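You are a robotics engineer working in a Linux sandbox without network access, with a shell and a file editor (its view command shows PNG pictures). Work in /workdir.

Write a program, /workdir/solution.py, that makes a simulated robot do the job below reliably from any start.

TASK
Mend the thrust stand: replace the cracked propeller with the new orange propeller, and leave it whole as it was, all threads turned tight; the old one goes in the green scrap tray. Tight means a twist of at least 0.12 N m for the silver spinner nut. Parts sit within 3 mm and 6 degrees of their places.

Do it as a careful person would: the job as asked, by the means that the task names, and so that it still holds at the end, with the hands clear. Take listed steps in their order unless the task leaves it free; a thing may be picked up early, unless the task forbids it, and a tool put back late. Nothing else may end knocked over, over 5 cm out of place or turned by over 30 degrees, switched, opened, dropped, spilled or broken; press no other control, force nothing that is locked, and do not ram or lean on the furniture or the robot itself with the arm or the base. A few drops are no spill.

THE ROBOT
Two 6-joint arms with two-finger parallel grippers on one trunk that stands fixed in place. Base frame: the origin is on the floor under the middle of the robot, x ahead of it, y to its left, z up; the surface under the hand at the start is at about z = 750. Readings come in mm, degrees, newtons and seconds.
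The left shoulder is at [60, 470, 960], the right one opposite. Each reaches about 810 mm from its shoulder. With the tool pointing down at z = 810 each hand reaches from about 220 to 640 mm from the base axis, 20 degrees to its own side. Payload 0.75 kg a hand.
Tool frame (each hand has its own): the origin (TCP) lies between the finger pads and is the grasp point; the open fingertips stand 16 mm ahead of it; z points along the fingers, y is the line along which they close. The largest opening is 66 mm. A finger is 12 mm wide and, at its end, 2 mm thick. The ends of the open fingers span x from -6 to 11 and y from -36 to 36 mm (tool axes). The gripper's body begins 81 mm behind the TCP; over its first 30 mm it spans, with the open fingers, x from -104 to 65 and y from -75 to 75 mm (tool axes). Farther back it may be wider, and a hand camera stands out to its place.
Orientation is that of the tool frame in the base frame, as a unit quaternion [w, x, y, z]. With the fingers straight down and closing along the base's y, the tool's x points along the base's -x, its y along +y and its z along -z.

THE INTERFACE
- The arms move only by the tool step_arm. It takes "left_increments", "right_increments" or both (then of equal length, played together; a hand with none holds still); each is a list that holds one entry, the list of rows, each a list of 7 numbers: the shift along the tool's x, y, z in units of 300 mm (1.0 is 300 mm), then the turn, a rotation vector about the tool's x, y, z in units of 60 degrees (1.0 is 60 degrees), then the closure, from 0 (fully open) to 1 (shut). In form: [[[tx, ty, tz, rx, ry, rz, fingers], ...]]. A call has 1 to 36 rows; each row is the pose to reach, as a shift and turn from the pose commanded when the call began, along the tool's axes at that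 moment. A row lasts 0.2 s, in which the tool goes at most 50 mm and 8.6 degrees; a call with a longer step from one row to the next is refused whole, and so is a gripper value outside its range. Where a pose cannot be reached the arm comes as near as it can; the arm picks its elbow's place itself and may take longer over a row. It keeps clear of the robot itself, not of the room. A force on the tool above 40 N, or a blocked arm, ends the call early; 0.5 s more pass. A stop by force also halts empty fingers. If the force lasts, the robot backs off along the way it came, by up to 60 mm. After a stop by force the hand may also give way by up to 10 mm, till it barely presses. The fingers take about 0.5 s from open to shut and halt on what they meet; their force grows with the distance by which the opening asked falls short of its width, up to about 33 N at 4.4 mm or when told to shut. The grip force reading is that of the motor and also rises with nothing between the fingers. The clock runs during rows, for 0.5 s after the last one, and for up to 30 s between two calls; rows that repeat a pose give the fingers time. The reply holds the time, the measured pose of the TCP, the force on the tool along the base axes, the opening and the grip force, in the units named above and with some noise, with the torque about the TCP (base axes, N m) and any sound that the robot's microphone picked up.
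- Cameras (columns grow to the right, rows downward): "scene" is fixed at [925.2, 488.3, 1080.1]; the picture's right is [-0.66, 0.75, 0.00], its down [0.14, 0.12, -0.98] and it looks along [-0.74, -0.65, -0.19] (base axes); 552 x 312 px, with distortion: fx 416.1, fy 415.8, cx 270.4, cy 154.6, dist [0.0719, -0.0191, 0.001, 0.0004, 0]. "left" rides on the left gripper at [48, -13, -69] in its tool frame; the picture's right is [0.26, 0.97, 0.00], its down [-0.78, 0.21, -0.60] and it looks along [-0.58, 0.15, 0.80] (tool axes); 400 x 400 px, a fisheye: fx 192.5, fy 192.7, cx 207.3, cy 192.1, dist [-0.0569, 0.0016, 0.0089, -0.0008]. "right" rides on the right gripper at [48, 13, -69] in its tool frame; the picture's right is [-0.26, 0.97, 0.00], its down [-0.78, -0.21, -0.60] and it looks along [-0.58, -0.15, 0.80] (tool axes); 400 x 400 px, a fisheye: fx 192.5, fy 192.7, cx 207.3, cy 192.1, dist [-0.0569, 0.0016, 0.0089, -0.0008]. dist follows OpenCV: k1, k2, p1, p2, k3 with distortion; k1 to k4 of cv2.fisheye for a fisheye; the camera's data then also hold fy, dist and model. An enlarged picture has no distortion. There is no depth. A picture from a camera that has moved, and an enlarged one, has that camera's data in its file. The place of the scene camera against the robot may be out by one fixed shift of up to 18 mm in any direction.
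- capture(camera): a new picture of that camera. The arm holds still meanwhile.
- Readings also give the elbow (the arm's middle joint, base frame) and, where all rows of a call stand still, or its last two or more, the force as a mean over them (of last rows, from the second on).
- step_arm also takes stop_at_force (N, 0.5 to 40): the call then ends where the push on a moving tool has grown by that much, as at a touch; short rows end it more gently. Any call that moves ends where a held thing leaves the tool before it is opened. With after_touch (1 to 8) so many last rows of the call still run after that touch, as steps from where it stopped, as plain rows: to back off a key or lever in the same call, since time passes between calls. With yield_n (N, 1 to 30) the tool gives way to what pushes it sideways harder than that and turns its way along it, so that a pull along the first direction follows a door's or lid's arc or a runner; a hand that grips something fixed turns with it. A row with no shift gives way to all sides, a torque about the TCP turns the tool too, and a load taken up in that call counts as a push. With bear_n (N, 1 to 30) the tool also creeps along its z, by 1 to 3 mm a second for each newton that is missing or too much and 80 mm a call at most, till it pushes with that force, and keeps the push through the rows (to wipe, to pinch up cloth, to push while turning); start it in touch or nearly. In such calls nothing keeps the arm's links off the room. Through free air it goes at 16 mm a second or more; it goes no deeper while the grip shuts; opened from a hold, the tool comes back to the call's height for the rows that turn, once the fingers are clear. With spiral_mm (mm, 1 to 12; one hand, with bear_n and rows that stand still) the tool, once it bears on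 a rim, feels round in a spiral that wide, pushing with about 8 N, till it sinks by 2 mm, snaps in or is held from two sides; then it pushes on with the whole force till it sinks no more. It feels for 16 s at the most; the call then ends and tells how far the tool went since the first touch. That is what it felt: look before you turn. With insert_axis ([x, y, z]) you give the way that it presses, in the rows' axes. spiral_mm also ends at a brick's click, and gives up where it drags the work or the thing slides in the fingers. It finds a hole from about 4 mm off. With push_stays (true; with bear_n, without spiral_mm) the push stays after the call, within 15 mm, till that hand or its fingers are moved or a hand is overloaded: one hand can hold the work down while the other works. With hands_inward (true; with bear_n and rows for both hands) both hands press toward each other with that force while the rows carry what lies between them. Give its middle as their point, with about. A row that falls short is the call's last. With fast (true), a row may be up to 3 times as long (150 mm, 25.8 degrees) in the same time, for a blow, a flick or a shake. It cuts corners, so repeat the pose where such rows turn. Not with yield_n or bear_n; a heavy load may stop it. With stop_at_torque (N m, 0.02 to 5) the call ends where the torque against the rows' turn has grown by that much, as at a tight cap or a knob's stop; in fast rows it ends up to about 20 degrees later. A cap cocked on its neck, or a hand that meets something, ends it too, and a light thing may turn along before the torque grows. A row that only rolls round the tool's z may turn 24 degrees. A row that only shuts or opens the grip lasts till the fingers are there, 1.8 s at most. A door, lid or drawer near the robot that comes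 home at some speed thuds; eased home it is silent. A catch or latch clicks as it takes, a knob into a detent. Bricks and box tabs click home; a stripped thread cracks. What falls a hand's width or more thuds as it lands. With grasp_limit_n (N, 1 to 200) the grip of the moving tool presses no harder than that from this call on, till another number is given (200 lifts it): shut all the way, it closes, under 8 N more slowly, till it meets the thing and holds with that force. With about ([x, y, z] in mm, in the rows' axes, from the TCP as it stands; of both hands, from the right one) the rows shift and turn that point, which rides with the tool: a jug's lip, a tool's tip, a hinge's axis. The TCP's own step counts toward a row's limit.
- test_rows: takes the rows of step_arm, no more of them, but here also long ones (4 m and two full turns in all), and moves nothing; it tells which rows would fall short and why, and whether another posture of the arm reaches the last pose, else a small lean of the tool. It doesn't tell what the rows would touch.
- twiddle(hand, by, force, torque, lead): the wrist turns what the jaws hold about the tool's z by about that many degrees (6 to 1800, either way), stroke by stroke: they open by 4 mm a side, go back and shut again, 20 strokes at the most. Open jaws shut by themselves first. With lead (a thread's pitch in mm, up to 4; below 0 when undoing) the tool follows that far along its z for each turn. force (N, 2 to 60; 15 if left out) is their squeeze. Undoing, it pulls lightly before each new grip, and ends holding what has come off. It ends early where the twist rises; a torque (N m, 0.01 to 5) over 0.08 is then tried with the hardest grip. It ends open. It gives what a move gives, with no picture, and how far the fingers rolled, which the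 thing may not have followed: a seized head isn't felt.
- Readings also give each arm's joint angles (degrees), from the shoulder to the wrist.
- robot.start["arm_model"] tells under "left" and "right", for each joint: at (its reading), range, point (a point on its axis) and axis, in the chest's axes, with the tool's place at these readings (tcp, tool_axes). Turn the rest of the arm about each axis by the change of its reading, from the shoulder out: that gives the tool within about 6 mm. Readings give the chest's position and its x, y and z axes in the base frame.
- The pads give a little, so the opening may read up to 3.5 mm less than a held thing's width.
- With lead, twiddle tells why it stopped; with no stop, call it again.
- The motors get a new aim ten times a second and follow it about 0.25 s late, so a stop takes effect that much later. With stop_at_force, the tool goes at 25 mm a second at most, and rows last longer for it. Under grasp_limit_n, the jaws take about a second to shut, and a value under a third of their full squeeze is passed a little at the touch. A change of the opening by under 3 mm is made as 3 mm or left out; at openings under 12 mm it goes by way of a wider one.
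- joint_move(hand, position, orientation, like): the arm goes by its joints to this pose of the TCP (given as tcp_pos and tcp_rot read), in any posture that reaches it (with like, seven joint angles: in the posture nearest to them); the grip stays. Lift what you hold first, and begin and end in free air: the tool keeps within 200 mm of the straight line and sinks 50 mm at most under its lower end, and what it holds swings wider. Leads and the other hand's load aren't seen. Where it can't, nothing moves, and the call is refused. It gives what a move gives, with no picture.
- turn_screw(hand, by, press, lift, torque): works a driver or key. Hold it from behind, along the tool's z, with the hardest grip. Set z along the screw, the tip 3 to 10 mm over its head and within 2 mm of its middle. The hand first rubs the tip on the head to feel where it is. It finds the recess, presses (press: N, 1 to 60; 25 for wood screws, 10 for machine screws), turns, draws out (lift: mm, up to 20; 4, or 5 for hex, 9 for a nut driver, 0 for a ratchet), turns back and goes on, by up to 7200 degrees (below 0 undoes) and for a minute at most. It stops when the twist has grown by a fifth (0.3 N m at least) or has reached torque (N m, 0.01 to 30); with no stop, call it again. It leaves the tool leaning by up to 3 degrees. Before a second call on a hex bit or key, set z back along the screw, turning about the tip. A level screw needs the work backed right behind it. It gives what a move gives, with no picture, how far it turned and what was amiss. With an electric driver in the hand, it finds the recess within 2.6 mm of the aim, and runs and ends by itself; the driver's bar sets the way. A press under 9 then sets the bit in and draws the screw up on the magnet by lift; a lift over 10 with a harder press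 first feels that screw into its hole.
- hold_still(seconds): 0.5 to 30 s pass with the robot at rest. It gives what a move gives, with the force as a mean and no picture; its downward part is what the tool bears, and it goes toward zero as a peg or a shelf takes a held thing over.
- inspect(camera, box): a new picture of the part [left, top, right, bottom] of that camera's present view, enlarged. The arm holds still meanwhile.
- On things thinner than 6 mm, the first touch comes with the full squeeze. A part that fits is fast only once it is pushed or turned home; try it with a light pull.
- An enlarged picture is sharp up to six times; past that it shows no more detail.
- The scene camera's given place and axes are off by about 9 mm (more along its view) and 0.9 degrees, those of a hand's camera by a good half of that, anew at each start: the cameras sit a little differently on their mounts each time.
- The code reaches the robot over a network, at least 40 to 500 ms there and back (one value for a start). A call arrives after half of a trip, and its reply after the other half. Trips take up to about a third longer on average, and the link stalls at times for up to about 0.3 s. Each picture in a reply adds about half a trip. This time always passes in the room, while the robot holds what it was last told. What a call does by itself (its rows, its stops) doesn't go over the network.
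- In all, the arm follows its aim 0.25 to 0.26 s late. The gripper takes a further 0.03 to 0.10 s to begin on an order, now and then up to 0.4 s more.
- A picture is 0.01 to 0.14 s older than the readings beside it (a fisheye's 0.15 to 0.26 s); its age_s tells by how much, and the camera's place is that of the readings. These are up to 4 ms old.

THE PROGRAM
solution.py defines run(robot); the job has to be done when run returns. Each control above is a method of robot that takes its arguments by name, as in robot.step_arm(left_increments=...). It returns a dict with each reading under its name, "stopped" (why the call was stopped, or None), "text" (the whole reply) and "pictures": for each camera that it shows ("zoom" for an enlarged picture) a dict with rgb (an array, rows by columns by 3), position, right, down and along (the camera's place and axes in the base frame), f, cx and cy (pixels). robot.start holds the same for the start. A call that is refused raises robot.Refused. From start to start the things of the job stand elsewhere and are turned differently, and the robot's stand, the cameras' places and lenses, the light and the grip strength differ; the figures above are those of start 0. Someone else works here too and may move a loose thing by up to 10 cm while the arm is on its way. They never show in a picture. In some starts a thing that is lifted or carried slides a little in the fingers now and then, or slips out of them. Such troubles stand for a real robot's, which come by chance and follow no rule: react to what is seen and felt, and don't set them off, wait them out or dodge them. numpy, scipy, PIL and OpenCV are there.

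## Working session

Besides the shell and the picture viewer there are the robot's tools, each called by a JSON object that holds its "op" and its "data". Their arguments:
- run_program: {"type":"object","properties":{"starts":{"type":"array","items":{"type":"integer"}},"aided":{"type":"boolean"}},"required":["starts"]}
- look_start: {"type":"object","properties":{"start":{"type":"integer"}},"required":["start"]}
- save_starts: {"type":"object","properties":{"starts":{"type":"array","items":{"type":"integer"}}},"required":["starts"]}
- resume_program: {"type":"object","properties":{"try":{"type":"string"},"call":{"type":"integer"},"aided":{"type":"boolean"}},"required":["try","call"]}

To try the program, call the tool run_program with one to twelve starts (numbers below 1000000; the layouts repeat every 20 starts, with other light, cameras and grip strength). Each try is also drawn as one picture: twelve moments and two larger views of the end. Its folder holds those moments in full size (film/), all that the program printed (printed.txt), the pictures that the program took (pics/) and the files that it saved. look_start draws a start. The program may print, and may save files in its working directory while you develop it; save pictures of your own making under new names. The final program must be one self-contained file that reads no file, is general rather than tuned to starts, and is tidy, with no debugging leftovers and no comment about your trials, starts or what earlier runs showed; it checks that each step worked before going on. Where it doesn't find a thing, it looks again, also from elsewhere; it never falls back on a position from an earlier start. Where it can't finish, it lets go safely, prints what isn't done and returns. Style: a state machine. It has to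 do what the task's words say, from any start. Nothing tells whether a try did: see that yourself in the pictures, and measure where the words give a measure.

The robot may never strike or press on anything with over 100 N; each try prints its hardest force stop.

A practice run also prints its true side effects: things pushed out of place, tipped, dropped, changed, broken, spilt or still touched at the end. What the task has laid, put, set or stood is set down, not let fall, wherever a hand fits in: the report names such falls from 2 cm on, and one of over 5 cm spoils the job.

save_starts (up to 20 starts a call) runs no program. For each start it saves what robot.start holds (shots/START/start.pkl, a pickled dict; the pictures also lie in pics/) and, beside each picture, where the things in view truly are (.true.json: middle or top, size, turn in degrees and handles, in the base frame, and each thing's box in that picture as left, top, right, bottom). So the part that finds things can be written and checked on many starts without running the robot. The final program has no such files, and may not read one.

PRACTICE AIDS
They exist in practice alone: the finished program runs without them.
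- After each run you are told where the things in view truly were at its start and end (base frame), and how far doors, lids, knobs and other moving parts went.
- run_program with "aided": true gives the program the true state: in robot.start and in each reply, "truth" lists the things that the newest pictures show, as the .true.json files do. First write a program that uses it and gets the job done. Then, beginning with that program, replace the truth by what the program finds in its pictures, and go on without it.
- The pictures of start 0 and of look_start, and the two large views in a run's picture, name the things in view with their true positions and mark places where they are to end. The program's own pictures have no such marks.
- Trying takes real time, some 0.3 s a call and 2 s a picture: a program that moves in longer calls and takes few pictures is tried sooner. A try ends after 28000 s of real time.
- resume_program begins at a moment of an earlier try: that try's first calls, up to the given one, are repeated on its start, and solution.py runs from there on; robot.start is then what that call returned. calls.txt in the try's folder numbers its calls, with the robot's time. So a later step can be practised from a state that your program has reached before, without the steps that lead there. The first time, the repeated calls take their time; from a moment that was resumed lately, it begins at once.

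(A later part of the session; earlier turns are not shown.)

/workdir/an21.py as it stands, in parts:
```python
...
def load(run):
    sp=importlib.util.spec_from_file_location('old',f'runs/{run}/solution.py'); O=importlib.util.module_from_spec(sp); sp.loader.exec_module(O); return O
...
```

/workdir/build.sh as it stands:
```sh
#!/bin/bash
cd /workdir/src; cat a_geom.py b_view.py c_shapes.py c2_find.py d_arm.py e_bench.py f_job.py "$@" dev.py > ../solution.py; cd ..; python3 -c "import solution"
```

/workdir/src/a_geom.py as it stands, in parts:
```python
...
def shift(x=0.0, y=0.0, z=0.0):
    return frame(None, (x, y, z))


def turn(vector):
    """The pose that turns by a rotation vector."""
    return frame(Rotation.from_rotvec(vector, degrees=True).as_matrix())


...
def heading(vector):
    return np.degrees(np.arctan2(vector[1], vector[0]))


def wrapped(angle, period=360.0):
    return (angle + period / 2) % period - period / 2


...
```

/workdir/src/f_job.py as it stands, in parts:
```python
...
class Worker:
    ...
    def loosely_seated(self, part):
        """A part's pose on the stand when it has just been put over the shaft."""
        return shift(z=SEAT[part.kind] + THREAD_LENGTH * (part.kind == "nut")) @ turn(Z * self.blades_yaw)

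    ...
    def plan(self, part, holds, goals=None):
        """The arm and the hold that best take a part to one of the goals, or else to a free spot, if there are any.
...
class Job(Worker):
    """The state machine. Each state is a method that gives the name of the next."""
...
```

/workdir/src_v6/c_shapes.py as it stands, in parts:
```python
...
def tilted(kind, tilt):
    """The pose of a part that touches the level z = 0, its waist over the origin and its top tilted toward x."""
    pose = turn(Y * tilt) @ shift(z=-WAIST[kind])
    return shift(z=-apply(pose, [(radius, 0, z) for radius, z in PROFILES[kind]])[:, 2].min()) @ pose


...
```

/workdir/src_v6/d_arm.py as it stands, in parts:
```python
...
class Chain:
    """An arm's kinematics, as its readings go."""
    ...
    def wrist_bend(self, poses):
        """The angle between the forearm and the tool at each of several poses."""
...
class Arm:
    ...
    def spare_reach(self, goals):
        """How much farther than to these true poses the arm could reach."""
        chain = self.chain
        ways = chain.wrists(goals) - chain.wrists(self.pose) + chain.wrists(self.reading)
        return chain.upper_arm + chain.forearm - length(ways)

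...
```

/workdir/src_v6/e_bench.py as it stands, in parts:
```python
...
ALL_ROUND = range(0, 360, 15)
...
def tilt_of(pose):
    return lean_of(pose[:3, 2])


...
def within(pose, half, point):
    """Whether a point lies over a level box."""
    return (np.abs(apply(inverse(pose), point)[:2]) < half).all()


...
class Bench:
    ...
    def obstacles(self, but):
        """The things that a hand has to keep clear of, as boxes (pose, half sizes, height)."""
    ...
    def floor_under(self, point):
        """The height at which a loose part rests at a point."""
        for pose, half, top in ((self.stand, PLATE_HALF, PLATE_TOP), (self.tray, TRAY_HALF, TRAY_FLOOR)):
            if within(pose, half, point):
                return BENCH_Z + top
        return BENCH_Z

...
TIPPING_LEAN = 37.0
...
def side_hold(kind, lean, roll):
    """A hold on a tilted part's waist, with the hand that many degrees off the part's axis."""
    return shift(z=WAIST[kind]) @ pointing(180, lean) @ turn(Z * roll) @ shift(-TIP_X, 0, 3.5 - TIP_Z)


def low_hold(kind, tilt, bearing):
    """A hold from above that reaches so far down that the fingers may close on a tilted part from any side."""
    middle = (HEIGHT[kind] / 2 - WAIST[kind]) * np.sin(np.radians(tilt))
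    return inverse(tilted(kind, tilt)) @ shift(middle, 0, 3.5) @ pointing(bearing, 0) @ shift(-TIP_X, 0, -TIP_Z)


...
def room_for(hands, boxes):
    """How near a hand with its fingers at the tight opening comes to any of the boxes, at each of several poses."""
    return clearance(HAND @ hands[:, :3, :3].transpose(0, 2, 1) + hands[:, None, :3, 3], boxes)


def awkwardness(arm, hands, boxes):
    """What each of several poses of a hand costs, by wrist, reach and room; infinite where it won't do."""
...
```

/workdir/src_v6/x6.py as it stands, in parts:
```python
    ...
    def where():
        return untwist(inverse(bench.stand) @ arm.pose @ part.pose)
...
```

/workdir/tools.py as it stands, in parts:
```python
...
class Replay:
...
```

{"op": "run_program", "data": {"starts": [100,101,105,110], "aided": true}}

```text
start 100: the program ran to its end; ended at 613 s after 458 calls; force stops 0; side effects: ts nut is still touched; picture: runs/034_start100/film.png
truly, at the start (base frame, mm): new orange propeller middle [374.0, 177.0, 772.0], turned -27.0 degrees; blue thrust washer middle [425.0, 30.0, 848.0], turned -90.0 degrees; silver spinner nut middle [425.0, 30.0, 867.0], turned -90.0 degrees; cracked propeller middle [425.0, 30.0, 839.0], turned -90.0 degrees; green scrap tray top [427.0, -176.0, 754.0], turned -104.0 degrees; propeller peg middle [374.0, 177.0, 763.0], turned -117.0 degrees; roll stick middle [395.0, 402.0, 816.0], turned to -0.0 degrees (shut -25.0, open 25.0); thrust stand middle [425.0, 30.0, 806.0], turned -90.0 degrees; transmitter power button middle [395.0, 450.0, 792.0], slid to -0.0 (shut 0.0, open 2.0); green scrap tray middle [427.0, -176.0, 761.0], turned -104.0 degrees; radio transmitter middle [417.0, 450.0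, 771.0], turned -90.0 degrees; throttle stick middle [383.0, 498.0, 813.0], turned to -25.0 degrees (shut -25.0, open 25.0); arming switch middle [450.0, 519.0, 806.0], turned to -25.0 degrees (shut -25.0, open 25.0); red propeller nut middle [686.0, -179.0, 947.0], turned -90.0 degrees; motor bell middle [686.0, -179.0, 925.0], turned to 0.0 degrees (shut 0.0, open 360.0)
truly, at the end (base frame, mm): new orange propeller middle [374.0, 177.0, 772.0], turned -27.0 degrees; blue thrust washer middle [533.0, 152.0, 754.0], turned -69.0 degrees; silver spinner nut middle [105.0, -59.0, 150.0], turned 86.0 degrees; cracked propeller middle [429.0, -171.0, 758.0], turned 168.0 degrees; green scrap tray top [427.0, -176.0, 754.0], turned -104.0 degrees; roll stick middle [395.0, 402.0, 816.0], turned to -0.0 degrees (shut -25.0, open 25.0); radio transmitter middle [417.0, 450.0, 771.0], turned -90.0 degrees; propeller peg middle [374.0, 177.0, 763.0], turned -117.0 degrees; green scrap tray middle [427.0, -176.0, 761.0], turned -104.0 degrees; red propeller nut middle [686.0, -520.0, 947.0], turned -90.0 degrees; motor bell middle [686.0, -520.0, 925.0], turned to 0.0 degrees (shut 0.0, open 360.0); thrust stand middle [425.0, 30.0, 806.0], turned -90.0 degrees; spare radio receiver middle [670.0, -494.0, 763.0], turned -63.0 degrees; bench scale middle [650.0, 520.0, 761.0], turned -90.0 degrees; red propeller nut middle [686.0, -179.0, 947.0], turned -90.0 degrees; motor bell middle [686.0, -179.0, 925.0], turned to 0.0 degrees (shut 0.0, open 360.0)
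truly, parts that move: roll stick turns from -25 (shut) to 25 (open) degrees: -0 at the start, -0 to -0 on the way, -0 at the end; transmitter power button slides from 0 (shut) to 2 (open) mm: -0 at the start, -0 to -0 on the way, -0 at the end; throttle stick turns from -25 (shut) to 25 (open) degrees: -25 at the start, -25 to -25 on the way, -25 at the end; arming switch turns from -25 (shut) to 25 (open) degrees: -25 at the start, -25 to -25 on the way, -25 at the end; motor bell turns from 0 (shut) to 360 (open) degrees: 0 at the start, 0 to 0 on the way, 0 at the end; pliers handle turns from 0 (shut) to 35 (open) degrees: -0 at the start, -0 to -0 on the way, -0 at the end; scale pan slides from -1 (shut) to 4 (open) mm: 0.1 at the start, 0.1 to 0.1 on the way, 0.1 at the end; motor bell turns from 0 (shut) to 360 (open) degrees: 0 at the start, 0 to 0 on the way, 0 at the end
park_nut: the fingers missed the spinner nut
fit_propeller: no hand can move the new propeller
fit_propeller: no hand can move the new propeller
fit_propeller: no hand can move the new propeller
fit_propeller: no hand can move the new propeller
fit_propeller: the new propeller is not to be seen
Not done: fit the new propeller; fit the washer; fit the nut; turn the nut tight; check the finished work

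start 101: the program ran to its end; ended at 697 s after 482 calls; force stops 0; side effects: none; picture: runs/034_start101/film.png
truly, at the start (base frame, mm): new orange propeller middle [290.0, 220.0, 772.0], turned -30.0 degrees; blue thrust washer middle [325.0, 30.0, 848.0], turned -90.0 degrees; silver spinner nut middle [325.0, 30.0, 867.0], turned -90.0 degrees; cracked propeller middle [325.0, 30.0, 839.0], turned -90.0 degrees; green scrap tray top [402.0, -195.0, 754.0], turned -103.0 degrees; red propeller nut middle [586.0, -179.0, 947.0], turned -90.0 degrees; green scrap tray middle [402.0, -195.0, 761.0], turned -103.0 degrees; motor bell middle [586.0, -179.0, 925.0], turned to 0.0 degrees (shut 0.0, open 360.0); thrust stand middle [325.0, 30.0, 806.0], turned -90.0 degrees; propeller peg middle [290.0, 220.0, 763.0], turned -120.0 degrees; roll stick middle [295.0, 402.0, 816.0], turned to -0.0 degrees (shut -25.0, open 25.0); long-nose pliers middle [595.0, -205.0, 759.0], turned -85.0 degrees; pliers handle middle [612.0, -189.0, 759.0], turned to -0.0 degrees (shut 0.0, open 35.0); transmitter power button middle [295.0, 450.0, 792.0], slid to -0.0 (shut 0.0, open 2.0); blue spudger middle [652.0, -143.0, 757.0], turned -106.0 degrees; radio transmitter middle [317.0, 450.0, 771.0], turned -90.0 degrees
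truly, at the end (base frame, mm): new orange propeller middle [325.0, 30.0, 839.0], turned -90.0 degrees; blue thrust washer middle [325.0, 30.0, 848.0], turned -87.0 degrees; silver spinner nut middle [241.0, 5.0, 761.0], turned 27.0 degrees; cracked propeller middle [403.0, -192.0, 758.0], turned 168.0 degrees; green scrap tray top [402.0, -195.0, 754.0], turned -103.0 degrees; roll stick middle [295.0, 402.0, 816.0], turned to -0.0 degrees (shut -25.0, open 25.0); transmitter power button middle [295.0, 450.0, 792.0], slid to -0.0 (shut 0.0, open 2.0); radio transmitter middle [317.0, 450.0, 771.0], turned -90.0 degrees; propeller peg middle [291.0, 218.0, 763.0], turned -121.0 degrees; green scrap tray middle [402.0, -195.0, 761.0], turned -103.0 degrees; red propeller nut middle [586.0, -520.0, 947.0], turned -90.0 degrees; motor bell middle [586.0, -520.0, 925.0], turned to 0.0 degrees (shut 0.0, open 360.0); spare radio receiver middle [570.0, -494.0, 763.0], turned -63.0 degrees; red propeller nut middle [586.0, -179.0, 947.0], turned -90.0 degrees; motor bell middle [586.0, -179.0, 925.0], turned to 0.0 degrees (shut 0.0, open 360.0); five-wire signal lead middle [557.0, -556.0, 757.0], turned -90.0 degrees
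truly, parts that move: motor bell turns from 0 (shut) to 360 (open) degrees: 0 at the start, 0 to 0 on the way, 0 at the end; roll stick turns from -25 (shut) to 25 (open) degrees: -0 at the start, -0 to -0 on the way, -0 at the end; pliers handle turns from 0 (shut) to 35 (open) degrees: -0 at the start, -0 to -0 on the way, -0 at the end; transmitter power button slides from 0 (shut) to 2 (open) mm: -0 at the start, -0 to -0 on the way, -0 at the end; motor bell turns from 0 (shut) to 360 (open) degrees: 0 at the start, 0 to 0 on the way, 0 at the end; motor bell turns from 0 (shut) to 360 (open) degrees: 0 at the start, 0 to 0 on the way, 0 at the end; scale pan slides from -1 (shut) to 4 (open) mm: 0.1 at the start, 0.1 to 0.1 on the way, 0.1 at the end; tare button slides from 0 (shut) to 2 (open) mm: -0 at the start, -0 to -0 on the way, -0 at the end
park_nut: the fingers missed the spinner nut
fit_nut: no hand can move the spinner nut
fit_nut: no hand can move the spinner nut
fit_nut: no hand can move the spinner nut
fit_nut: no hand can move the spinner nut
fit_nut: no hand can move the spinner nut
Not done: fit the nut; turn the nut tight; check the finished work

start 105: the program ran to its end; ended at 2636 s after 1753 calls; force stops 0; side effects: none; picture: runs/034_start105/film.png
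truly, at the start (base frame, mm): new orange propeller middle [421.0, 149.0, 772.0], turned -7.0 degrees; blue thrust washer middle [375.0, -20.0, 848.0], turned -90.0 degrees; silver spinner nut middle [375.0, -20.0, 867.0], turned -90.0 degrees; cracked propeller middle [375.0, -20.0, 839.0], turned -90.0 degrees; green scrap tray top [373.0, -212.0, 754.0], turned -93.0 degrees; propeller peg middle [421.0, 149.0, 763.0], turned -97.0 degrees; green scrap tray middle [373.0, -212.0, 761.0], turned -93.0 degrees; roll stick middle [345.0, 352.0, 816.0], turned to -0.0 degrees (shut -25.0, open 25.0); red propeller nut middle [636.0, -230.0, 947.0], turned -90.0 degrees; thrust stand middle [375.0, -20.0, 806.0], turned -90.0 degrees; motor bell middle [636.0, -230.0, 925.0], turned to 0.0 degrees (shut 0.0, open 360.0); transmitter power button middle [345.0, 400.0, 792.0], slid to -0.0 (shut 0.0, open 2.0); radio transmitter middle [368.0, 400.0, 771.0], turned -90.0 degrees; throttle stick middle [333.0, 448.0, 813.0], turned to -25.0 degrees (shut -25.0, open 25.0); arming switch middle [400.0, 468.0, 806.0], turned to -25.0 degrees (shut -25.0, open 25.0); long-nose pliers middle [645.0, -255.0, 759.0], turned -85.0 degrees
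truly, at the end (base frame, mm): new orange propeller middle [375.0, -20.0, 839.0], turned -90.0 degrees; blue thrust washer middle [375.0, -20.0, 848.0], turned -79.0 degrees; silver spinner nut middle [375.0, -20.0, 867.0], turned 157.0 degrees; cracked propeller middle [375.0, -210.0, 758.0], turned -179.0 degrees; green scrap tray top [373.0, -212.0, 754.0], turned -93.0 degrees; roll stick middle [345.0, 352.0, 816.0], turned to -0.0 degrees (shut -25.0, open 25.0); throttle stick middle [333.0, 448.0, 813.0], turned to -25.0 degrees (shut -25.0, open 25.0); transmitter power button middle [345.0, 400.0, 792.0], slid to -0.0 (shut 0.0, open 2.0); radio transmitter middle [368.0, 400.0, 771.0], turned -90.0 degrees; arming switch middle [400.0, 468.0, 806.0], turned to -25.0 degrees (shut -25.0, open 25.0); green scrap tray middle [373.0, -212.0, 761.0], turned -93.0 degrees; tare button middle [532.0, 425.0, 772.0], slid to -0.0 (shut 0.0, open 2.0); propeller peg middle [420.0, 149.0, 763.0], turned -97.0 degrees; red propeller nut middle [636.0, -230.0, 947.0], turned -90.0 degrees; motor bell middle [636.0, -230.0, 925.0], turned to 0.0 degrees (shut 0.0, open 360.0); bench scale middle [600.0, 470.0, 761.0], turned -90.0 degrees
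truly, parts that move: roll stick turns from -25 (shut) to 25 (open) degrees: -0 at the start, -0 to -0 on the way, -0 at the end; motor bell turns from 0 (shut) to 360 (open) degrees: 0 at the start, 0 to 0 on the way, 0 at the end; transmitter power button slides from 0 (shut) to 2 (open) mm: -0 at the start, -0 to -0 on the way, -0 at the end; throttle stick turns from -25 (shut) to 25 (open) degrees: -25 at the start, -25 to -25 on the way, -25 at the end; arming switch turns from -25 (shut) to 25 (open) degrees: -25 at the start, -25 to -25 on the way, -25 at the end; scale pan slides from -1 (shut) to 4 (open) mm: 0.1 at the start, 0.1 to 0.1 on the way, 0.1 at the end; pliers handle turns from 0 (shut) to 35 (open) degrees: -0 at the start, -0 to -0 on the way, -0 at the end; motor bell turns from 0 (shut) to 360 (open) degrees: 0 at the start, 0 to 0 on the way, 0 at the end
park_nut: the fingers missed the spinner nut
fit_nut: the spinner nut is not to be seen
fit_nut: the spinner nut is not to be seen

start 110: the program ran to its end; ended at 688 s after 529 calls; force stops 0; side effects: none; picture: runs/034_start110/film.png
truly, at the start (base frame, mm): new orange propeller middle [404.0, 230.0, 772.0], turned 19.0 degrees; blue thrust washer middle [325.0, 80.0, 848.0], turned -90.0 degrees; silver spinner nut middle [325.0, 80.0, 867.0], turned -90.0 degrees; cracked propeller middle [325.0, 80.0, 839.0], turned -90.0 degrees; green scrap tray top [323.0, -115.0, 754.0], turned -60.0 degrees; green scrap tray middle [323.0, -115.0, 761.0], turned -60.0 degrees; red propeller nut middle [586.0, -130.0, 947.0], turned -90.0 degrees; motor bell middle [586.0, -130.0, 925.0], turned to 0.0 degrees (shut 0.0, open 360.0); thrust stand middle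 [325.0, 80.0, 806.0], turned -90.0 degrees; roll stick middle [295.0, 452.0, 816.0], turned to -0.0 degrees (shut -25.0, open 25.0); propeller peg middle [404.0, 230.0, 763.0], turned -71.0 degrees; transmitter power button middle [295.0, 500.0, 792.0], slid to -0.0 (shut 0.0, open 2.0); long-nose pliers middle [595.0, -155.0, 759.0], turned -85.0 degrees; radio transmitter middle [318.0, 500.0, 771.0], turned -90.0 degrees; pliers handle middle [612.0, -139.0, 759.0], turned to -0.0 degrees (shut 0.0, open 35.0); throttle stick middle [283.0, 548.0, 813.0], turned to -25.0 degrees (shut -25.0, open 25.0)
truly, at the end (base frame, mm): new orange propeller middle [326.0, 80.0, 839.0], turned -90.0 degrees; blue thrust washer middle [325.0, 80.0, 848.0], turned -90.0 degrees; silver spinner nut middle [289.0, 86.0, 781.0], turned 85.0 degrees; cracked propeller middle [319.0, -111.0, 758.0], turned -150.0 degrees; green scrap tray top [323.0, -115.0, 754.0], turned -60.0 degrees; radio transmitter middle [318.0, 500.0, 771.0], turned -90.0 degrees; propeller peg middle [404.0, 231.0, 763.0], turned -71.0 degrees; red propeller nut middle [586.0, -470.0, 947.0], turned -90.0 degrees; motor bell middle [586.0, -470.0, 925.0], turned to 0.0 degrees (shut 0.0, open 360.0); green scrap tray middle [323.0, -115.0, 761.0], turned -60.0 degrees; spare radio receiver middle [570.0, -444.0, 763.0], turned -63.0 degrees; five-wire signal lead middle [557.0, -506.0, 757.0], turned -90.0 degrees; thrust stand middle [325.0, 80.0, 806.0], turned -90.0 degrees; bench scale middle [550.0, 570.0, 761.0], turned -90.0 degrees; red propeller nut middle [586.0, -130.0, 947.0], turned -90.0 degrees; motor bell middle [586.0, -130.0, 925.0], turned to 0.0 degrees (shut 0.0, open 360.0)
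truly, parts that move: motor bell turns from 0 (shut) to 360 (open) degrees: 0 at the start, 0 to 0 on the way, 0 at the end; roll stick turns from -25 (shut) to 25 (open) degrees: -0 at the start, -0 to -0 on the way, -0 at the end; transmitter power button slides from 0 (shut) to 2 (open) mm: -0 at the start, -0 to -0 on the way, -0 at the end; pliers handle turns from 0 (shut) to 35 (open) degrees: -0 at the start, -0 to -0 on the way, -0 at the end; throttle stick turns from -25 (shut) to 25 (open) degrees: -25 at the start, -25 to -25 on the way, -25 at the end; arming switch turns from -25 (shut) to 25 (open) degrees: -25 at the start, -25 to -25 on the way, -25 at the end; motor bell turns from 0 (shut) to 360 (open) degrees: 0 at the start, 0 to 0 on the way, 0 at the end; motor bell turns from 0 (shut) to 360 (open) degrees: 0 at the start, 0 to 0 on the way, 0 at the end
park_nut: the fingers missed the spinner nut
fit_nut: no hand can move the spinner nut
fit_nut: no hand can move the spinner nut
fit_nut: no hand can move the spinner nut
fit_nut: no hand can move the spinner nut
fit_nut: no hand can move the spinner nut
Not done: fit the nut; turn the nut tight; check the finished work
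```

```bash
cd /workdir; for s in 100 101 110; do echo "== $s"; sed -n '/DROP/,$p' runs/034_start$s/notes.txt | grep -v "    #\|settle\|slide\|^see_stand\|^match\|^fit_part\|  turn\|^held\|^GOAL\|^$\|PECK" | cut -c1-170 | awk '!/T#/ || /nut/' | head -42; done
```

```text
== 100
DROP nut
    T#120 washer:(425, 30, 848, -83, 0) nut:(186, -66, 634, 111, 130) old:(425, 30, 839, -83, 0)
!#120 None ['heard: thud'] [424.0, 22.8, 883.5] F [0.5, -0.5, -0.3] open 44.30
===== park_nut
PLAN spinner nut 62.61 ('left', 0, 90)
    T#121 nut:(105, -59, 150, 86, 109)
!#121 None ['heard: thud'] [424.1, 22.8, 884.2] F [-4.9, 5.4, -1.3] open 44.30
MISHAP park_nut the fingers missed the spinner nut
===== recover
===== park_nut
fit_resting nut 0.40 0 [390.02 151.51 749.13  -0.     0.   -90.  ]
fit_resting nut 0.29 90 [424.58 107.88 744.25  -0.     0.    95.58]
fit_resting nut 0.42 109 [380.15 -22.13 769.41   0.    -0.01   3.67]
fit_resting nut 0.38 90 [380.64  80.61 741.6    0.     0.02  -2.06]
fit_resting nut 0.35 109 [476.94  83.15 743.08   0.02   0.   179.17]
fit_resting nut 0.47 90 [404.48 185.27 758.97   0.01  -0.01  61.31]
fit_resting nut 0.56 90 [ 438.65   83.58  773.78    0.04    0.   -172.99]
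fit_resting nut 0.46 90 [ 362.53  203.64  742.89    0.      0.   -130.7 ]
fit_resting nut 0.70 0 [376.32 177.11 738.3    0.     0.   -90.  ]
FOUND spinner nut [376.29 177.69 750.     0.     0.   -90.  ]
===== park_washer
PLAN thrust washer 60.75 ('left', 0, 90)
clutter 0.03 [108.13 122.3    0.  ]
===== scrap
PLAN cracked propeller 108.33 ('right', 15, 180)
FOUND cracked propeller [ 428.87 -168.91  754.      0.      0.    -13.7 ]
IN TRAY [0.96 7.84 4.   0.   0.   1.3 ]
===== fit_propeller
FOUND new propeller [375.85 177.35 768.     0.     0.   -28.28]
PLAN new propeller inf None
MISHAP fit_propeller no hand can move the new propeller
===== recover
===== fit_propeller
FOUND new propeller [375.91 176.97 768.     0.     0.   -28.26]
PLAN new propeller inf None
MISHAP fit_propeller no hand can move the new propeller
===== recover
===== fit_propeller
FOUND new propeller [376.16 177.31 768.     0.     0.   -28.05]
PLAN new propeller inf None
MISHAP fit_propeller no hand can move the new propeller
===== recover
== 101
DROP nut
    T#121 washer:(325, 30, 849, -90, 0) nut:(241, 5, 761, 27, 90)
===== park_nut
PLAN spinner nut 53.66 ('right', 0, -90)
MISHAP park_nut the fingers missed the spinner nut
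===== recover
===== park_nut
fit_resting nut 0.49 109 [343.82 105.86 741.74   0.01  -0.01  93.62]
fit_resting nut 0.31 90 [332.23 -41.58 746.22   0.     0.   -90.95]
fit_resting nut 0.44 90 [318.51  71.28 771.39  -0.    -0.03  -2.31]
fit_resting nut 0.79 90 [233.52  14.45 749.1    0.01   0.01 -64.16]
FOUND spinner nut [229.81  22.21 761.5   49.9   79.61 -49.9 ]
===== park_washer
PLAN thrust washer 52.95 ('right', 0, -90)
clutter 0.03 [ 101.43 -127.91    0.  ]
===== scrap
PLAN cracked propeller 79.81 ('right', 0, 180)
FOUND cracked propeller [ 396.59 -189.26  754.      0.      0.    -14.32]
IN TRAY [0.97 3.8  4.   0.   0.   0.68]
===== fit_propeller
FOUND new propeller [284.66 224.66 768.     0.     0.   -31.71]
PLAN new propeller 98.18 ('left', 0, 180)
SEAT [  0.19   0.59  85.91  -0.03   0.44 -89.77]
ON SHAFT new propeller [  0.17   0.28  85.59   0.27   0.2  -87.67]
BLADES -90.53
===== fit_washer
fit_resting washer 0.91 0 [423.75 -93.08 748.2    0.01  -0.01 -16.35]
FOUND thrust washer [423.62 -93.22 750.     0.     0.   -16.35]
PLAN thrust washer 52.33 ('right', 0, -90)
SEAT [ 0.05 -0.34 96.2  -1.7   0.63 -1.02]
ON SHAFT thrust washer [ 0.01 -0.   94.26 -0.4  -0.05  0.  ]
===== fit_nut
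fit_resting nut 0.76 90 [234.74  15.59 748.09   0.02   0.03 -64.06]
FOUND spinner nut [230.95  23.39 761.5   49.83  79.64 -49.83]
PLAN spinner nut inf None
MISHAP fit_nut no hand can move the spinner nut
===== recover
===== fit_nut
fit_resting nut 0.75 90 [235.05  14.82 746.57  -0.04  -0.06 -64.37]
FOUND spinner nut [231.25  22.81 761.5   50.06  79.54 -50.06]
PLAN spinner nut inf None
MISHAP fit_nut no hand can move the spinner nut
== 110
DROP nut
    T#123 washer:(326, 80, 848, -90, 0) nut:(307, 81, 864, 113, 34)
===== park_nut
PLAN spinner nut 54.96 ('left', 0, 90)
    T#125 washer:(325, 80, 848, -90, 0) nut:(289, 86, 781, 85, 109)
!#125 None ['heard: thud'] [321.2, 85.4, 922.9] F [-0.2, -0.2, -3.3] open 43.70
MISHAP park_nut the fingers missed the spinner nut
===== recover
===== park_nut
fit_resting nut 0.56 109 [345.05 152.11 742.95   0.01  -0.01  91.56]
fit_resting nut 0.82 109 [282.27  86.3  772.19  -0.     0.04   6.01]
FOUND spinner nut [274.43  85.33 785.03  -5.72 108.89   4.08]
===== park_washer
PLAN thrust washer 56.73 ('left', 0, 90)
clutter 0.04 [125.54  82.25   0.  ]
===== scrap
PLAN cracked propeller 101.07 ('right', 15, 0)
FOUND cracked propeller [ 319.59 -112.06  754.     -0.     -0.   -147.12]
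IN TRAY [ -0.79   5.     4.     0.     0.   179.88]
===== fit_propeller
FOUND new propeller [402.13 231.29 768.     0.     0.    21.92]
PLAN new propeller 102.13 ('left', 0, 180)
SEAT [  0.63  -0.5   86.27  -0.14   0.49 -90.02]
ON SHAFT new propeller [  0.1    0.2   85.69   0.29   0.14 -91.2 ]
BLADES -89.82
===== fit_washer
fit_resting washer 0.88 0 [453.08 160.77 749.72  -0.01  -0.01   3.28]
FOUND thrust washer [453.04 160.79 750.     0.     0.     3.28]
PLAN thrust washer 62.98 ('left', 0, 90)
SEAT [ 0.29 -0.34 94.44  0.56  0.2   0.13]
ON SHAFT thrust washer [ 0.16  0.16 94.35  0.11 -0.11 -0.  ]
===== fit_nut
fit_resting nut 0.87 109 [282.88  85.63 770.84  -0.     0.07   5.62]
FOUND spinner nut [274.95  84.72 785.03  -5.35 108.9    3.82]
PLAN spinner nut inf None
MISHAP fit_nut no hand can move the spinner nut
===== recover
===== fit_nut
fit_resting nut 0.57 90 [307.18 138.84 743.13   0.01   0.02 -85.2 ]
fit_resting nut 0.90 109 [283.56  86.01 771.18  -0.     0.06   5.53]
FOUND spinner nut [275.63  85.12 785.03  -5.26 108.9    3.75]
PLAN spinner nut inf None
```

```bash
cd /workdir; s=105; sed -n '/DROP/,$p' runs/034_start$s/notes.txt | grep -v "    #\|settle\|slide\|^see_stand\|^match\|^fit_part\|  turn\|^held\|^GOAL\|^$\|PECK" | cut -c1-150 | awk '!/T#/ || /nut/' > tmp/o.txt; wc -l tmp/o.txt; head -30 tmp/o.txt; echo ...; grep -n "FOUND\|MISHAP\|PLAN\|=====" tmp/o.txt | tail -30
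```

```text
314 tmp/o.txt
DROP nut
    T#122 washer:(375, -20, 848, -82, 0) nut:(263, -114, 761, -139, 115) old:(375, -20, 839, -82, 0)
===== park_nut
PLAN spinner nut 59.91 ('right', 0, -90)
    T#123 nut:(266, -117, 760, -98, 109)
MISHAP park_nut the fingers missed the spinner nut
===== recover
===== park_nut
fit_resting nut 0.34 44 [326.89 -67.84 743.51   0.     0.   -19.78]
fit_resting nut 0.40 109 [ 422.28  -67.7   757.03   -0.01    0.   -179.75]
fit_resting nut 0.40 0 [329.07  38.8  749.52  -0.01  -0.   -90.  ]
fit_resting nut 0.28 90 [403.41 -85.97 749.93   0.01   0.01 -79.31]
fit_resting nut 0.36 90 [404.08  40.84 742.97  -0.01  -0.01 -89.01]
fit_resting nut 0.45 90 [393.69 145.08 758.2    0.01  -0.01  96.91]
fit_resting nut 0.55 90 [396.7  176.47 758.57   0.    -0.    83.82]
fit_resting nut 0.42 90 [351.77 165.89 752.02  -0.04   0.04  91.73]
fit_resting nut 0.48 90 [442.69 171.76 750.11   0.01  -0.01  86.7 ]
fit_resting nut 0.36 109 [ 470.06 -176.96  747.5    -0.     -0.01  -81.44]
fit_resting nut 0.57 109 [ 265.7  -106.84  744.54    0.01    0.02  -39.77]
fit_resting nut 0.32 44 [414.61 -77.73 770.18  -0.    -0.    86.45]
fit_resting nut 0.34 90 [ 313.86  -62.32  744.08   -0.01   -0.   -173.87]
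fit_resting nut 0.44 90 [ 457.46 -170.9   747.99    0.01    0.01  -91.95]
fit_resting nut 0.38 0 [418.81 -70.48 768.83   0.    -0.   -90.  ]
fit_resting nut 0.52 90 [ 395.21  -43.19  762.27    0.1     0.01 -169.51]
fit_resting nut 0.31 90 [435.81 -30.83 774.89  -0.    -0.    -3.84]
fit_resting nut 0.59 109 [ 265.06 -107.82  742.08    0.      0.01  -47.99]
fit_resting nut 0.54 90 [ 203.39   20.96  749.12   -0.12   -0.   -178.37]
fit_resting nut 0.52 90 [205.16 -58.49 748.23  -0.     0.03   1.89]
fit_resting nut 0.51 90 [ 198.85   22.26  751.91    0.03    0.   -177.45]
fit_resting nut 0.42 90 [354.   326.71 752.41   0.01  -0.01  89.52]
...
8:===== park_nut
44:===== park_washer
45:PLAN thrust washer 62.09 ('right', 0, -90)
47:===== scrap
48:PLAN cracked propeller 79.59 ('right', 0, 0)
49:FOUND cracked propeller [ 375.67 -204.7   754.     -0.     -0.   -177.93]
51:===== fit_propeller
52:FOUND new propeller [418.9  154.87 768.     0.     0.    -5.95]
53:PLAN new propeller 107.66 ('left', 5, 180)
57:===== fit_washer
59:FOUND thrust washer [511.51 -79.64 750.     0.     0.     2.01]
60:PLAN thrust washer 76.37 ('right', 0, -90)
63:===== fit_nut
107:MISHAP fit_nut the spinner nut is not to be seen
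108:===== recover
109:===== fit_nut
149:MISHAP fit_nut the spinner nut is not to be seen
150:===== recover
151:===== fit_nut
192:FOUND spinner nut [ 276.96 -102.81  765.43  127.56   37.56  -90.99]
193:PLAN spinner nut 92.20 ('right', 90, 180)
219:FOUND spinner nut [270.69  95.02 761.5   78.22  63.04 -78.22]
220:PLAN spinner nut 39.03 ('left', 62, 180)
246:FOUND spinner nut [509.73  -1.91 750.     0.     0.   -87.97]
247:PLAN spinner nut 105.64 ('right', 20, -90)
285:===== tighten
309:===== inspect
311:===== scrap
312:FOUND cracked propeller [ 375.1  -202.73  754.     -0.     -0.   -177.71]
314:===== clear
```

```bash
cd /workdir; sed -n 1,75p src/c_shapes.py; cat tools.py | head -60
```

```text
# ---------------------------------------------------------------- the shapes of the things
# A part's frame lies in the middle of its underside. The stand's lies on the bench under
# the shaft, with the long side of its plate along y. A propeller's blades lie along its x.

BENCH_Z = 750.0
PLATE_HALF, PLATE_TOP = (55.0, 65.0), 19.6
SHAFT_RADIUS, SHAFT_TOP = 2.5, 111.0
SEAT = {"propeller": 85.0, "washer": 94.0, "nut": 103.0}
RADIUS = {"propeller": 9.0, "washer": 11.0, "nut": 11.9}
HEIGHT = {"propeller": 9.0, "washer": 9.0, "nut": 28.0}
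WAIST = {"propeller": 4.5, "washer": 4.5, "nut": 8.5}
PITCH, THREAD_LENGTH = 0.8, 5.0
BORE_RADIUS = 2.75
COLLAR_RADIUS, KNURL_FOOT, KNURL_TOP = 8.5, 3.0, 14.0
DOME = ((10.5, 14.0), (9.0, 20.0), (5.0, 26.0), (0.9, 28.0))
BLADE_SPAN = 89.0
PEG_HALF, PEG_SEAT = (35.0, 25.0), 18.0
TRUNK_FRONT = 150.0
TRAY_HALF, TRAY_RIM, TRAY_FLOOR = (105.0, 45.0), 22.0, 4.0
TIP_Z, TIP_X, TIP_HALF = 16.0, 2.55, 5.0
BODIES = {"propeller": [(9, 0, 9)], "washer": [(11, 0, 9)],
          "nut": [(11.9, KNURL_FOOT, KNURL_TOP), (10, KNURL_TOP, 19), (8.5, 19, 23), (6, 23, 27)]}
PROFILES = {"propeller": ((9, 0), (9, 9)), "washer": ((11, 0), (11, 9)),
            "nut": ((COLLAR_RADIUS, 0), (11.5, KNURL_FOOT), (11.5, KNURL_TOP), *DOME)}
RESTING_TILTS = {"propeller": (0,), "washer": (0, 90), "nut": (0, 44, 90, 109)}


def tilted(kind, tilt):
    """The pose of a part that touches the level z = 0, its waist over the origin and its top tilted toward x."""
    pose = turn(Y * tilt) @ shift(z=-WAIST[kind])
    return shift(z=-apply(pose, [(radius, 0, z) for radius, z in PROFILES[kind]])[:, 2].min()) @ pose


def seated(kind):
    return shift(z=SEAT[kind])


def finger_corners(opening, side, rise):
    """The corners of a finger's silhouette, up to some mm above its tip."""
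    outer = np.array([TIP_X + TIP_HALF, side * (opening / 2 + 1.66), TIP_Z])
    front = np.array([TIP_X + TIP_HALF, side * opening / 2, TIP_Z])
    back = np.array([TIP_X - TIP_HALF, side * opening / 2, TIP_Z])
    return (outer + rise * np.array([0.196, side * 0.436, -1]), outer, front, back,
            back + rise * np.array([-0.341, side * 0.091, -1]))


def fingers_outline(opening):
    edges = []
    for side in (-1, 1):
        outer_end, outer, front, back, back_end = finger_corners(opening, side, 23)
        edges += [line(outer, outer_end, (1, side / 2, 0.5), DARK, 14),
                  line(back, back_end, (-1, -side, 0), DARK, 14),
                  line(back + X / 2, front - X / 2, (0, -side, 0.3), DARK, 8)]
    return np.vstack(edges)


def fingers_screen(mount, opening):
    """Tells which points in the camera's frame have a finger before or just beside them."""
    hulls = []
    for side in (-1, 1):
        corners = apply(inverse(mount), finger_corners(opening, side, 62))
        hulls.append(cv2.convexHull((corners[:, :2] / corners[:, 2:]).astype(np.float32))[:, 0])

    def screen(points):
        flat = points[:, :2] / np.maximum(points[:, 2:], 1e-3)
        hidden = np.zeros(len(points), bool)
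        for hull in hulls:
            inward = unit(np.roll(hull, -1, 0) - hull)[:, ::-1] * (-1, 1)
            hidden |= (((flat[:, None] - hull) * inward).sum(-1) > -0.008).all(1)
        return hidden
    return screen


def behind_part(eye, points, kind, margin=0.0):
import pickle, numpy as np, cv2, importlib, sys, glob
import solution as S
from solution import *
np.set_printoptions(precision=2,suppress=True,linewidth=220)
class End(Exception): pass
class Replay:
    class Refused(Exception): pass
    def __init__(s,run,upto=None):
        s.start,s.calls=pickle.load(open(f'runs/{run}/log.pkl','rb')); s.i=0; s.upto=upto
    def __getattr__(s,n):
        def f(**k):
            if s.i>=len(s.calls) or (s.upto and s.i>=s.upto): raise End()
            m,kk,rep=s.calls[s.i]
            if m!=n: raise End(f'diverged at {s.i+1}: {n} for {m}')
            s.i+=1
            if isinstance(rep,tuple): raise s.Refused(rep[1])
            return rep
        return f
def overlay(view,pose,shape,sc=2,col=(0,255,0),im=None,edges=True):
    if im is None: im=cv2.resize(view.rgb.astype(np.uint8),None,fx=sc,fy=sc,interpolation=cv2.INTER_CUBIC)
    o=visible_outline(view,pose,shape)
    if len(o)==0: return im
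    u=view.project(apply(pose,o[:,:3])); q,n,w=find_edges(view,pose,o,2); ok=(length(q-u)<1)&(w>0)
    for p,k in zip(u,ok): cv2.circle(im,tuple(int(round(a*16)) for a in (p+.5)*sc-.5),20,col if k or not edges else (255,0,0),-1,cv2.LINE_AA,4)
    return im
def sheet(ims,out,cols=3,labels=None):
    h=max(i.shape[0] for i in ims); w=max(i.shape[1] for i in ims); cols=min(cols,len(ims))
    W=np.zeros((h*((len(ims)+cols-1)//cols),w*cols,3),np.uint8)
    for k,i in enumerate(ims):
        i=i.copy()
        if labels: cv2.putText(i,str(labels[k]),(3,14),0,.45,(255,255,0),1,cv2.LINE_AA)
        W[k//cols*h:k//cols*h+i.shape[0],k%cols*w:k%cols*w+i.shape[1]]=i
    cv2.imwrite(out,W[...,::-1])
FITS=[]
def record_fits():
    f0=S.fit
    def f(view,pose,shape,*a,**k):
        r=f0(view,pose,shape,*a,**k); FITS.append((view,pose,shape,r,CUR[0].i if CUR else 0,list(view.screens))); return r
    S.fit=f
CUR=[]
def replay(run,upto=None):
    r=Replay(run,upto); CUR[:]=[r]; S._OUT.clear()
    try: S._main(S._Rec(r))
    except End as e: S._OUT.append(str(e))
    return r
def _screen(c):
    if 'hulls' in c:
        def screen(points):
            flat = points[:, :2] / np.maximum(points[:, 2:], 1e-3); hidden = np.zeros(len(points), bool)
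            for hull in c['hulls']:
                inward = unit(np.roll(hull, -1, 0) - hull)[:, ::-1] * (-1, 1)
                hidden |= (((flat[:, None] - hull) * inward).sum(-1) > -0.008).all(1)
            return hidden
        return screen
    return part_screen(inverse(c['to_part']),c['kind'])
def kept(pattern='*'):
    out=[]
    for f in sorted(glob.glob(f'tmp/keep_{pattern}.pkl')):
        for o in pickle.load(open(f,'rb')):
            v=o['view']; v.screens=[_screen(c) for c in o['screens']]; v.blurred={}; v.grain=np.median(length(np.diff(cv2.blur(v.rgb, (2, 3))[::4, ::2], axis=1))); out.append(o)
```

View /workdir/runs/034_start110/film.png

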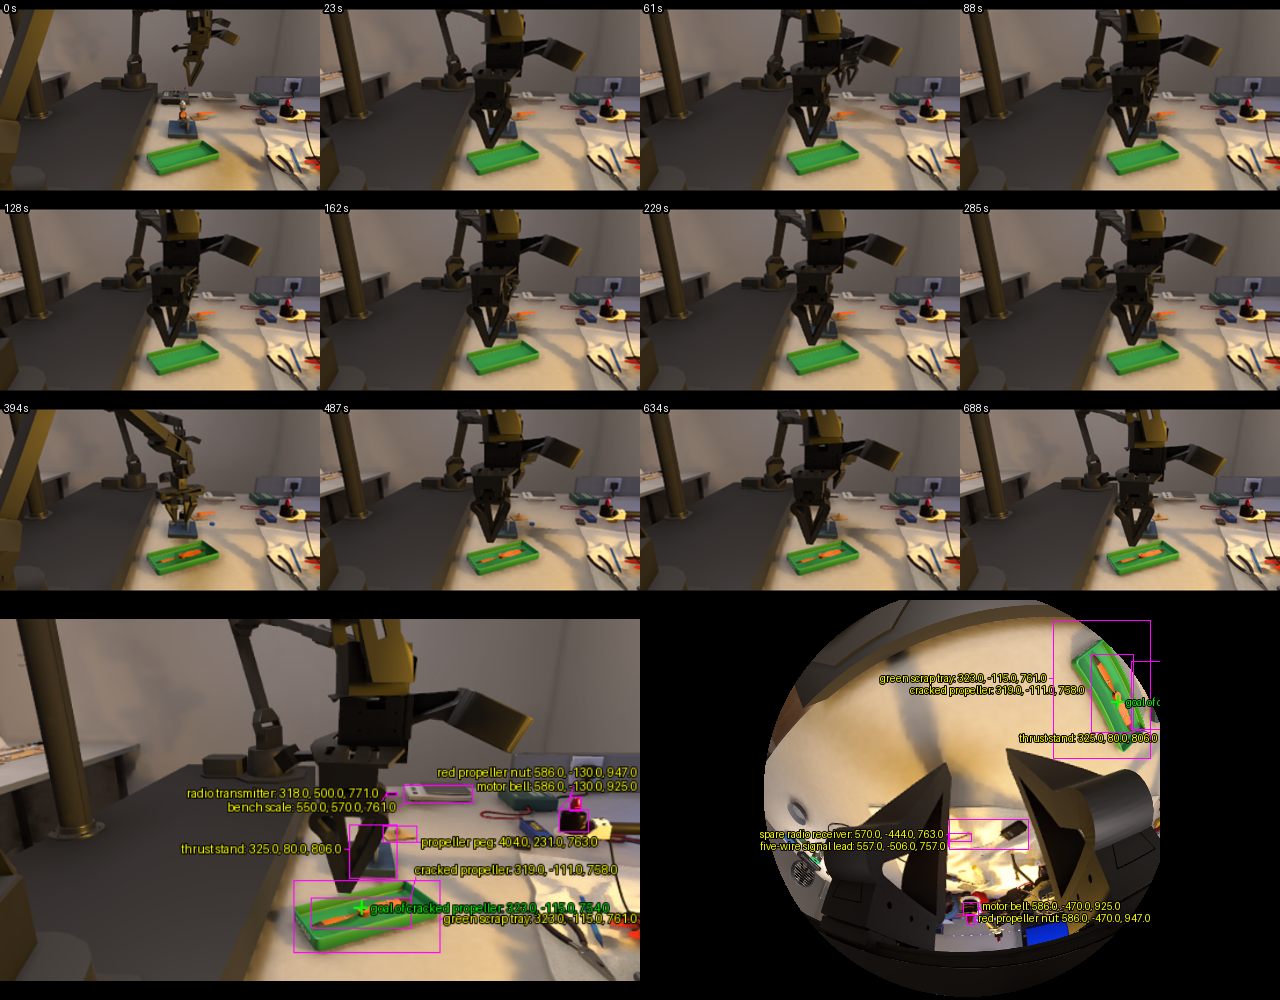

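```bash
cd /workdir; ./build.sh; cat > an38.py <<'E'
from tools import *
def mk(run,stand,tray,peg):
    r=Replay(run); w=Job(r); b=w.bench
    b.stand=shift(*stand,750); b.tray=shift(*tray[:2],750)@turn(Z*tray[2]); b.peg=shift(*peg[:2],750)@turn(Z*peg[2]); b.far=stand[0]+200
    w.blades_yaw=90
    b.old.place,b.old.pose='tray',b.tray@shift(z=4); b.new.place,b.new.pose='stand',w.loosely_seated(b.new)
    return w
def why(w,part,holds):
    pose,boxes=part.pose,w.bench.obstacles(part)
    for arm in w.arms:
        for g in holds:
            hands=pose@np.array(g)
            roll=np.abs(wrapped(heading(hands[:, :3, 0].T) - heading((arm.chain.shoulder - hands[:, :3, 3]).T)))
            reach, bend, room = arm.spare_reach(shift(z=40) @ hands), arm.chain.wrist_bend(hands), room_for(hands, boxes)
            k=np.where(roll<100)[0]
            print(arm.side,[(int(roll[i]),int(reach[i]),int(bend[i]),int(room[i]),int(np.argmin([room_for(hands[i:i+1],[bx])[0] for bx in boxes]))) for i in k][:14])
def holds_for(part):
    tilt=tilt_of(part.pose)
    holds = [[side_hold(part.kind, tilt - lean, roll) for roll in (0, 180)] for lean in np.linspace(TIPPING_LEAN, -TIPPING_LEAN, 9)]
    holds.append([low_hold(part.kind, tilt, bearing) for bearing in ALL_ROUND]); return holds
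if __name__=='__main__':
  for run,st,tr,pg,nut in (('034_start101',(325,30),(402,-195,-13),(290,220,-30),(234,15,750,-64,90)),('034_start110',(325,80),(323,-115,30),(404,230,19),(283,86,769.6,6,109))):
    w=mk(run,st,tr,pg); n=w.bench.nut; n.place='bench'; n.pose=shift(*nut[:3])@turn(Z*nut[3])@tilted('nut',nut[4])
    print(run, w.plan(n,holds_for(n)) is not None); why(w,n,holds_for(n))
E
python3 an38.py
```

```text
034_start101 False
left [(4, -10, 124, 0, 1)]
left [(4, 17, 102, 0, 12)]
left [(5, 47, 85, 0, 12)]
left [(5, 79, 69, 0, 4)]
left [(5, 113, 55, 0, 4)]
left [(5, 147, 40, 0, 4)]
left [(5, 181, 25, 0, 4)]
left [(5, 213, 10, 0, 4)]
left [(5, 243, 6, 0, 4)]
left [(99, 111, 54, 0, 1), (84, 110, 55, 0, 1), (69, 109, 55, 0, 1), (54, 109, 55, 0, 2), (39, 108, 55, 0, 2), (24, 108, 55, 0, 2), (9, 108, 55, 0, 4), (4, 108, 55, 0, 2), (19, 108, 55, 0, 2), (34, 108, 55, 0, 4), (49, 109, 55, 0, 2), (64, 109, 55, 0, 2), (79, 110, 55, 0, 2), (94, 111, 55, 0, 2)]
right [(46, 168, 36, 0, 12)]
right [(46, 151, 36, 0, 1)]
right [(45, 131, 41, 0, 4)]
right [(45, 109, 49, 0, 4)]
right [(45, 85, 59, 0, 4)]
right [(45, 61, 71, 0, 4)]
right [(45, 38, 83, 0, 2)]
right [(45, 14, 97, 0, 4)]
right [(44, -7, 116, 0, 4)]
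right [(45, 90, 58, 0, 4), (60, 90, 58, 0, 1), (75, 91, 58, 0, 1), (90, 92, 58, 0, 1), (88, 91, 58, 0, 2), (73, 91, 58, 0, 2), (58, 90, 58, 0, 2), (43, 90, 58, 0, 2), (28, 89, 58, 0, 2), (13, 89, 58, 0, 4), (1, 89, 58, 0, 2), (16, 89, 58, 0, 2), (31, 89, 58, 0, 4)]
034_start110 False
left [(64, 93, 81, 0, 1)]
left [(64, 109, 73, 0, 1)]
left [(65, 124, 65, 0, 1)]
left [(65, 140, 57, 0, 1)]
left [(65, 154, 51, 0, 1)]
left [(65, 167, 46, 0, 2)]
left [(66, 179, 44, 7, 0)]
left [(66, 188, 45, 7, 0)]
left [(66, 195, 48, 6, 0)]
left [(99, 154, 50, 0, 1), (84, 154, 50, 0, 1), (69, 153, 50, 0, 1), (54, 152, 50, 0, 1), (39, 152, 51, 0, 1), (24, 152, 51, 0, 1), (9, 151, 51, 0, 1), (5, 151, 51, 0, 1), (20, 151, 51, 0, 1), (35, 152, 51, 0, 1), (50, 152, 50, 0, 1), (64, 153, 50, 0, 1), (79, 153, 50, 0, 1), (94, 154, 50, 0, 1)]
right [(61, -64, 110, 0, 1)]
right [(61, -48, 106, 0, 1)]
right [(61, -32, 102, 0, 1)]
right [(61, -15, 97, 0, 1)]
right [(61, 0, 86, 0, 1)]
right [(62, 16, 74, 0, 2)]
right [(62, 30, 67, 7, 0)]
right [(62, 42, 62, 7, 0)]
right [(62, 53, 60, 6, 0)]
right [(91, 0, 86, 0, 1), (76, 0, 87, 0, 1), (61, 0, 87, 0, 1), (46, -1, 88, 0, 1), (31, -1, 88, 0, 1), (16, -2, 89, 0, 1), (1, -2, 89, 0, 1), (13, -2, 89, 0, 1), (28, -1, 88, 0, 1), (43, -1, 88, 0, 1), (58, 0, 87, 0, 1), (73, 0, 87, 0, 1), (88, 0, 86, 0, 1)]
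```

View /workdir/start0/pics/000_scene.png

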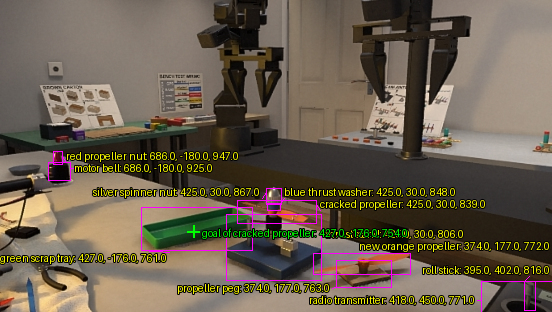

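```bash
cd /workdir; python3 - <<'E'
from tools import *
r=Replay('034_start110'); 
for s in ('left','right'):
    c=Chain(r.start,s); print(c.points)
p=r.start['pictures']['scene']; print({k:v for k,v in p.items() if k!='rgb'})
cv2.imwrite('tmp/sc.png',cv2.resize(np.array(p['rgb'])[...,::-1].astype(np.uint8),None,fx=2.2,fy=2.2,interpolation=cv2.INTER_CUBIC))
E
ls shots | head -30
```

```text
[[  60.09  469.99  911.9 ]
 [  60.09  469.99  959.9 ]
 [ 139.09  430.87 1252.8 ]
 [ 318.27  342.14 1250.7 ]
 [ 407.86  297.72 1249.6 ]
 [ 406.06  298.92 1144.9 ]]
[[  59.91 -470.01  911.9 ]
 [  59.91 -470.01  959.9 ]
 [ 170.34 -317.13 1200.7 ]
 [ 287.57 -155.06 1197.5 ]
 [ 346.09  -74.07 1195.9 ]
 [ 344.58  -76.07 1091.2 ]]
{'position': array([ 302.4, -700.4, 1117.2]), 'right': array([1. , 0.1, 0. ]), 'down': array([ 0.03, -0.3 , -0.95]), 'along': array([-0.09,  0.95, -0.3 ]), 'f': 356.2, 'cx': 270.4, 'cy': 154.6, 'fy': 355.9, 'dist': array([ 0.07, -0.02,  0.  ,  0.  ,  0.  ]), 'model': 'radial', 'age_s': 0.017}
0
1
10
11
12
13
14
15
16
17
18
19
2
3
4
5
6
7
8
9
```

```bash
cd /workdir; cat > an39.py <<'E'
from an38 import *
import json,collections
def layout(s):
    d={}
    for f in glob.glob(f'shots/{s}/pics/*.true.json'):
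        j=json.load(open(f)); j=j['things'] if isinstance(j,dict) and 'things' in j else j
        for t in j:
            if 'centre' in t: d[t['name']]=(t['centre'][0],t['centre'][1],t['yaw']+90)
    return d
rng=np.random.default_rng(0); C=collections.Counter(); bad=[]
for s in range(20):
    d=layout(s)
    if not all(k in d for k in ('thrust stand','green scrap tray','propeller peg')): continue
    w=mk('034_start110',d['thrust stand'][:2],d['green scrap tray'],d['propeller peg']); b=w.bench; n=b.nut; n.place='bench'
    for k in range(10):
        while 1:
            p=b.stand[:3,3]+np.r_[rng.normal(0,70,2),0]
            if p[0]>200 and not within(b.stand,(34,62),p) and not within(b.peg,(47,37),p) and (within(b.stand,(50,60),p) or not within(b.stand,(67,77),p)) and not within(b.tray,(117,57),p): break
        p[2]=b.floor_under(p); n.pose=shift(*p)@turn(Z*rng.uniform(0,360))@tilted('nut',rng.choice([90,109]))
        holds=w.holds_lying(n) if hasattr(w,'holds_lying') else holds_for(n)
        boxes=b.obstacles(n)
        any_hold=any(np.isfinite(awkwardness(a,n.pose@np.array(g),boxes)).any() for a in w.arms for g in holds)
        try: ok=w.plan(n,holds) is not None
        except Mishap: ok='noroom'
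        C[('plate' if p[2]>751 else 'bench',any_hold,ok)]+=1
        if ok is not True: bad.append((s,(p-b.stand[:3,3]).round().astype(int).tolist(),int(p[0]),any_hold))
print(C); print(bad[:40])
E
time python3 an39.py
```

```text
Traceback (most recent call last):
  File "/workdir/an39.py", line 12, in <module>
    d=layout(s)
  File "/workdir/an39.py", line 8, in layout
    if 'centre' in t: d[t['name']]=(t['centre'][0],t['centre'][1],t['yaw']+90)
                                                                  ~^^^^^^^
KeyError: 'yaw'

real	0m0.409s
user	0m0.573s
sys	0m0.032s
```

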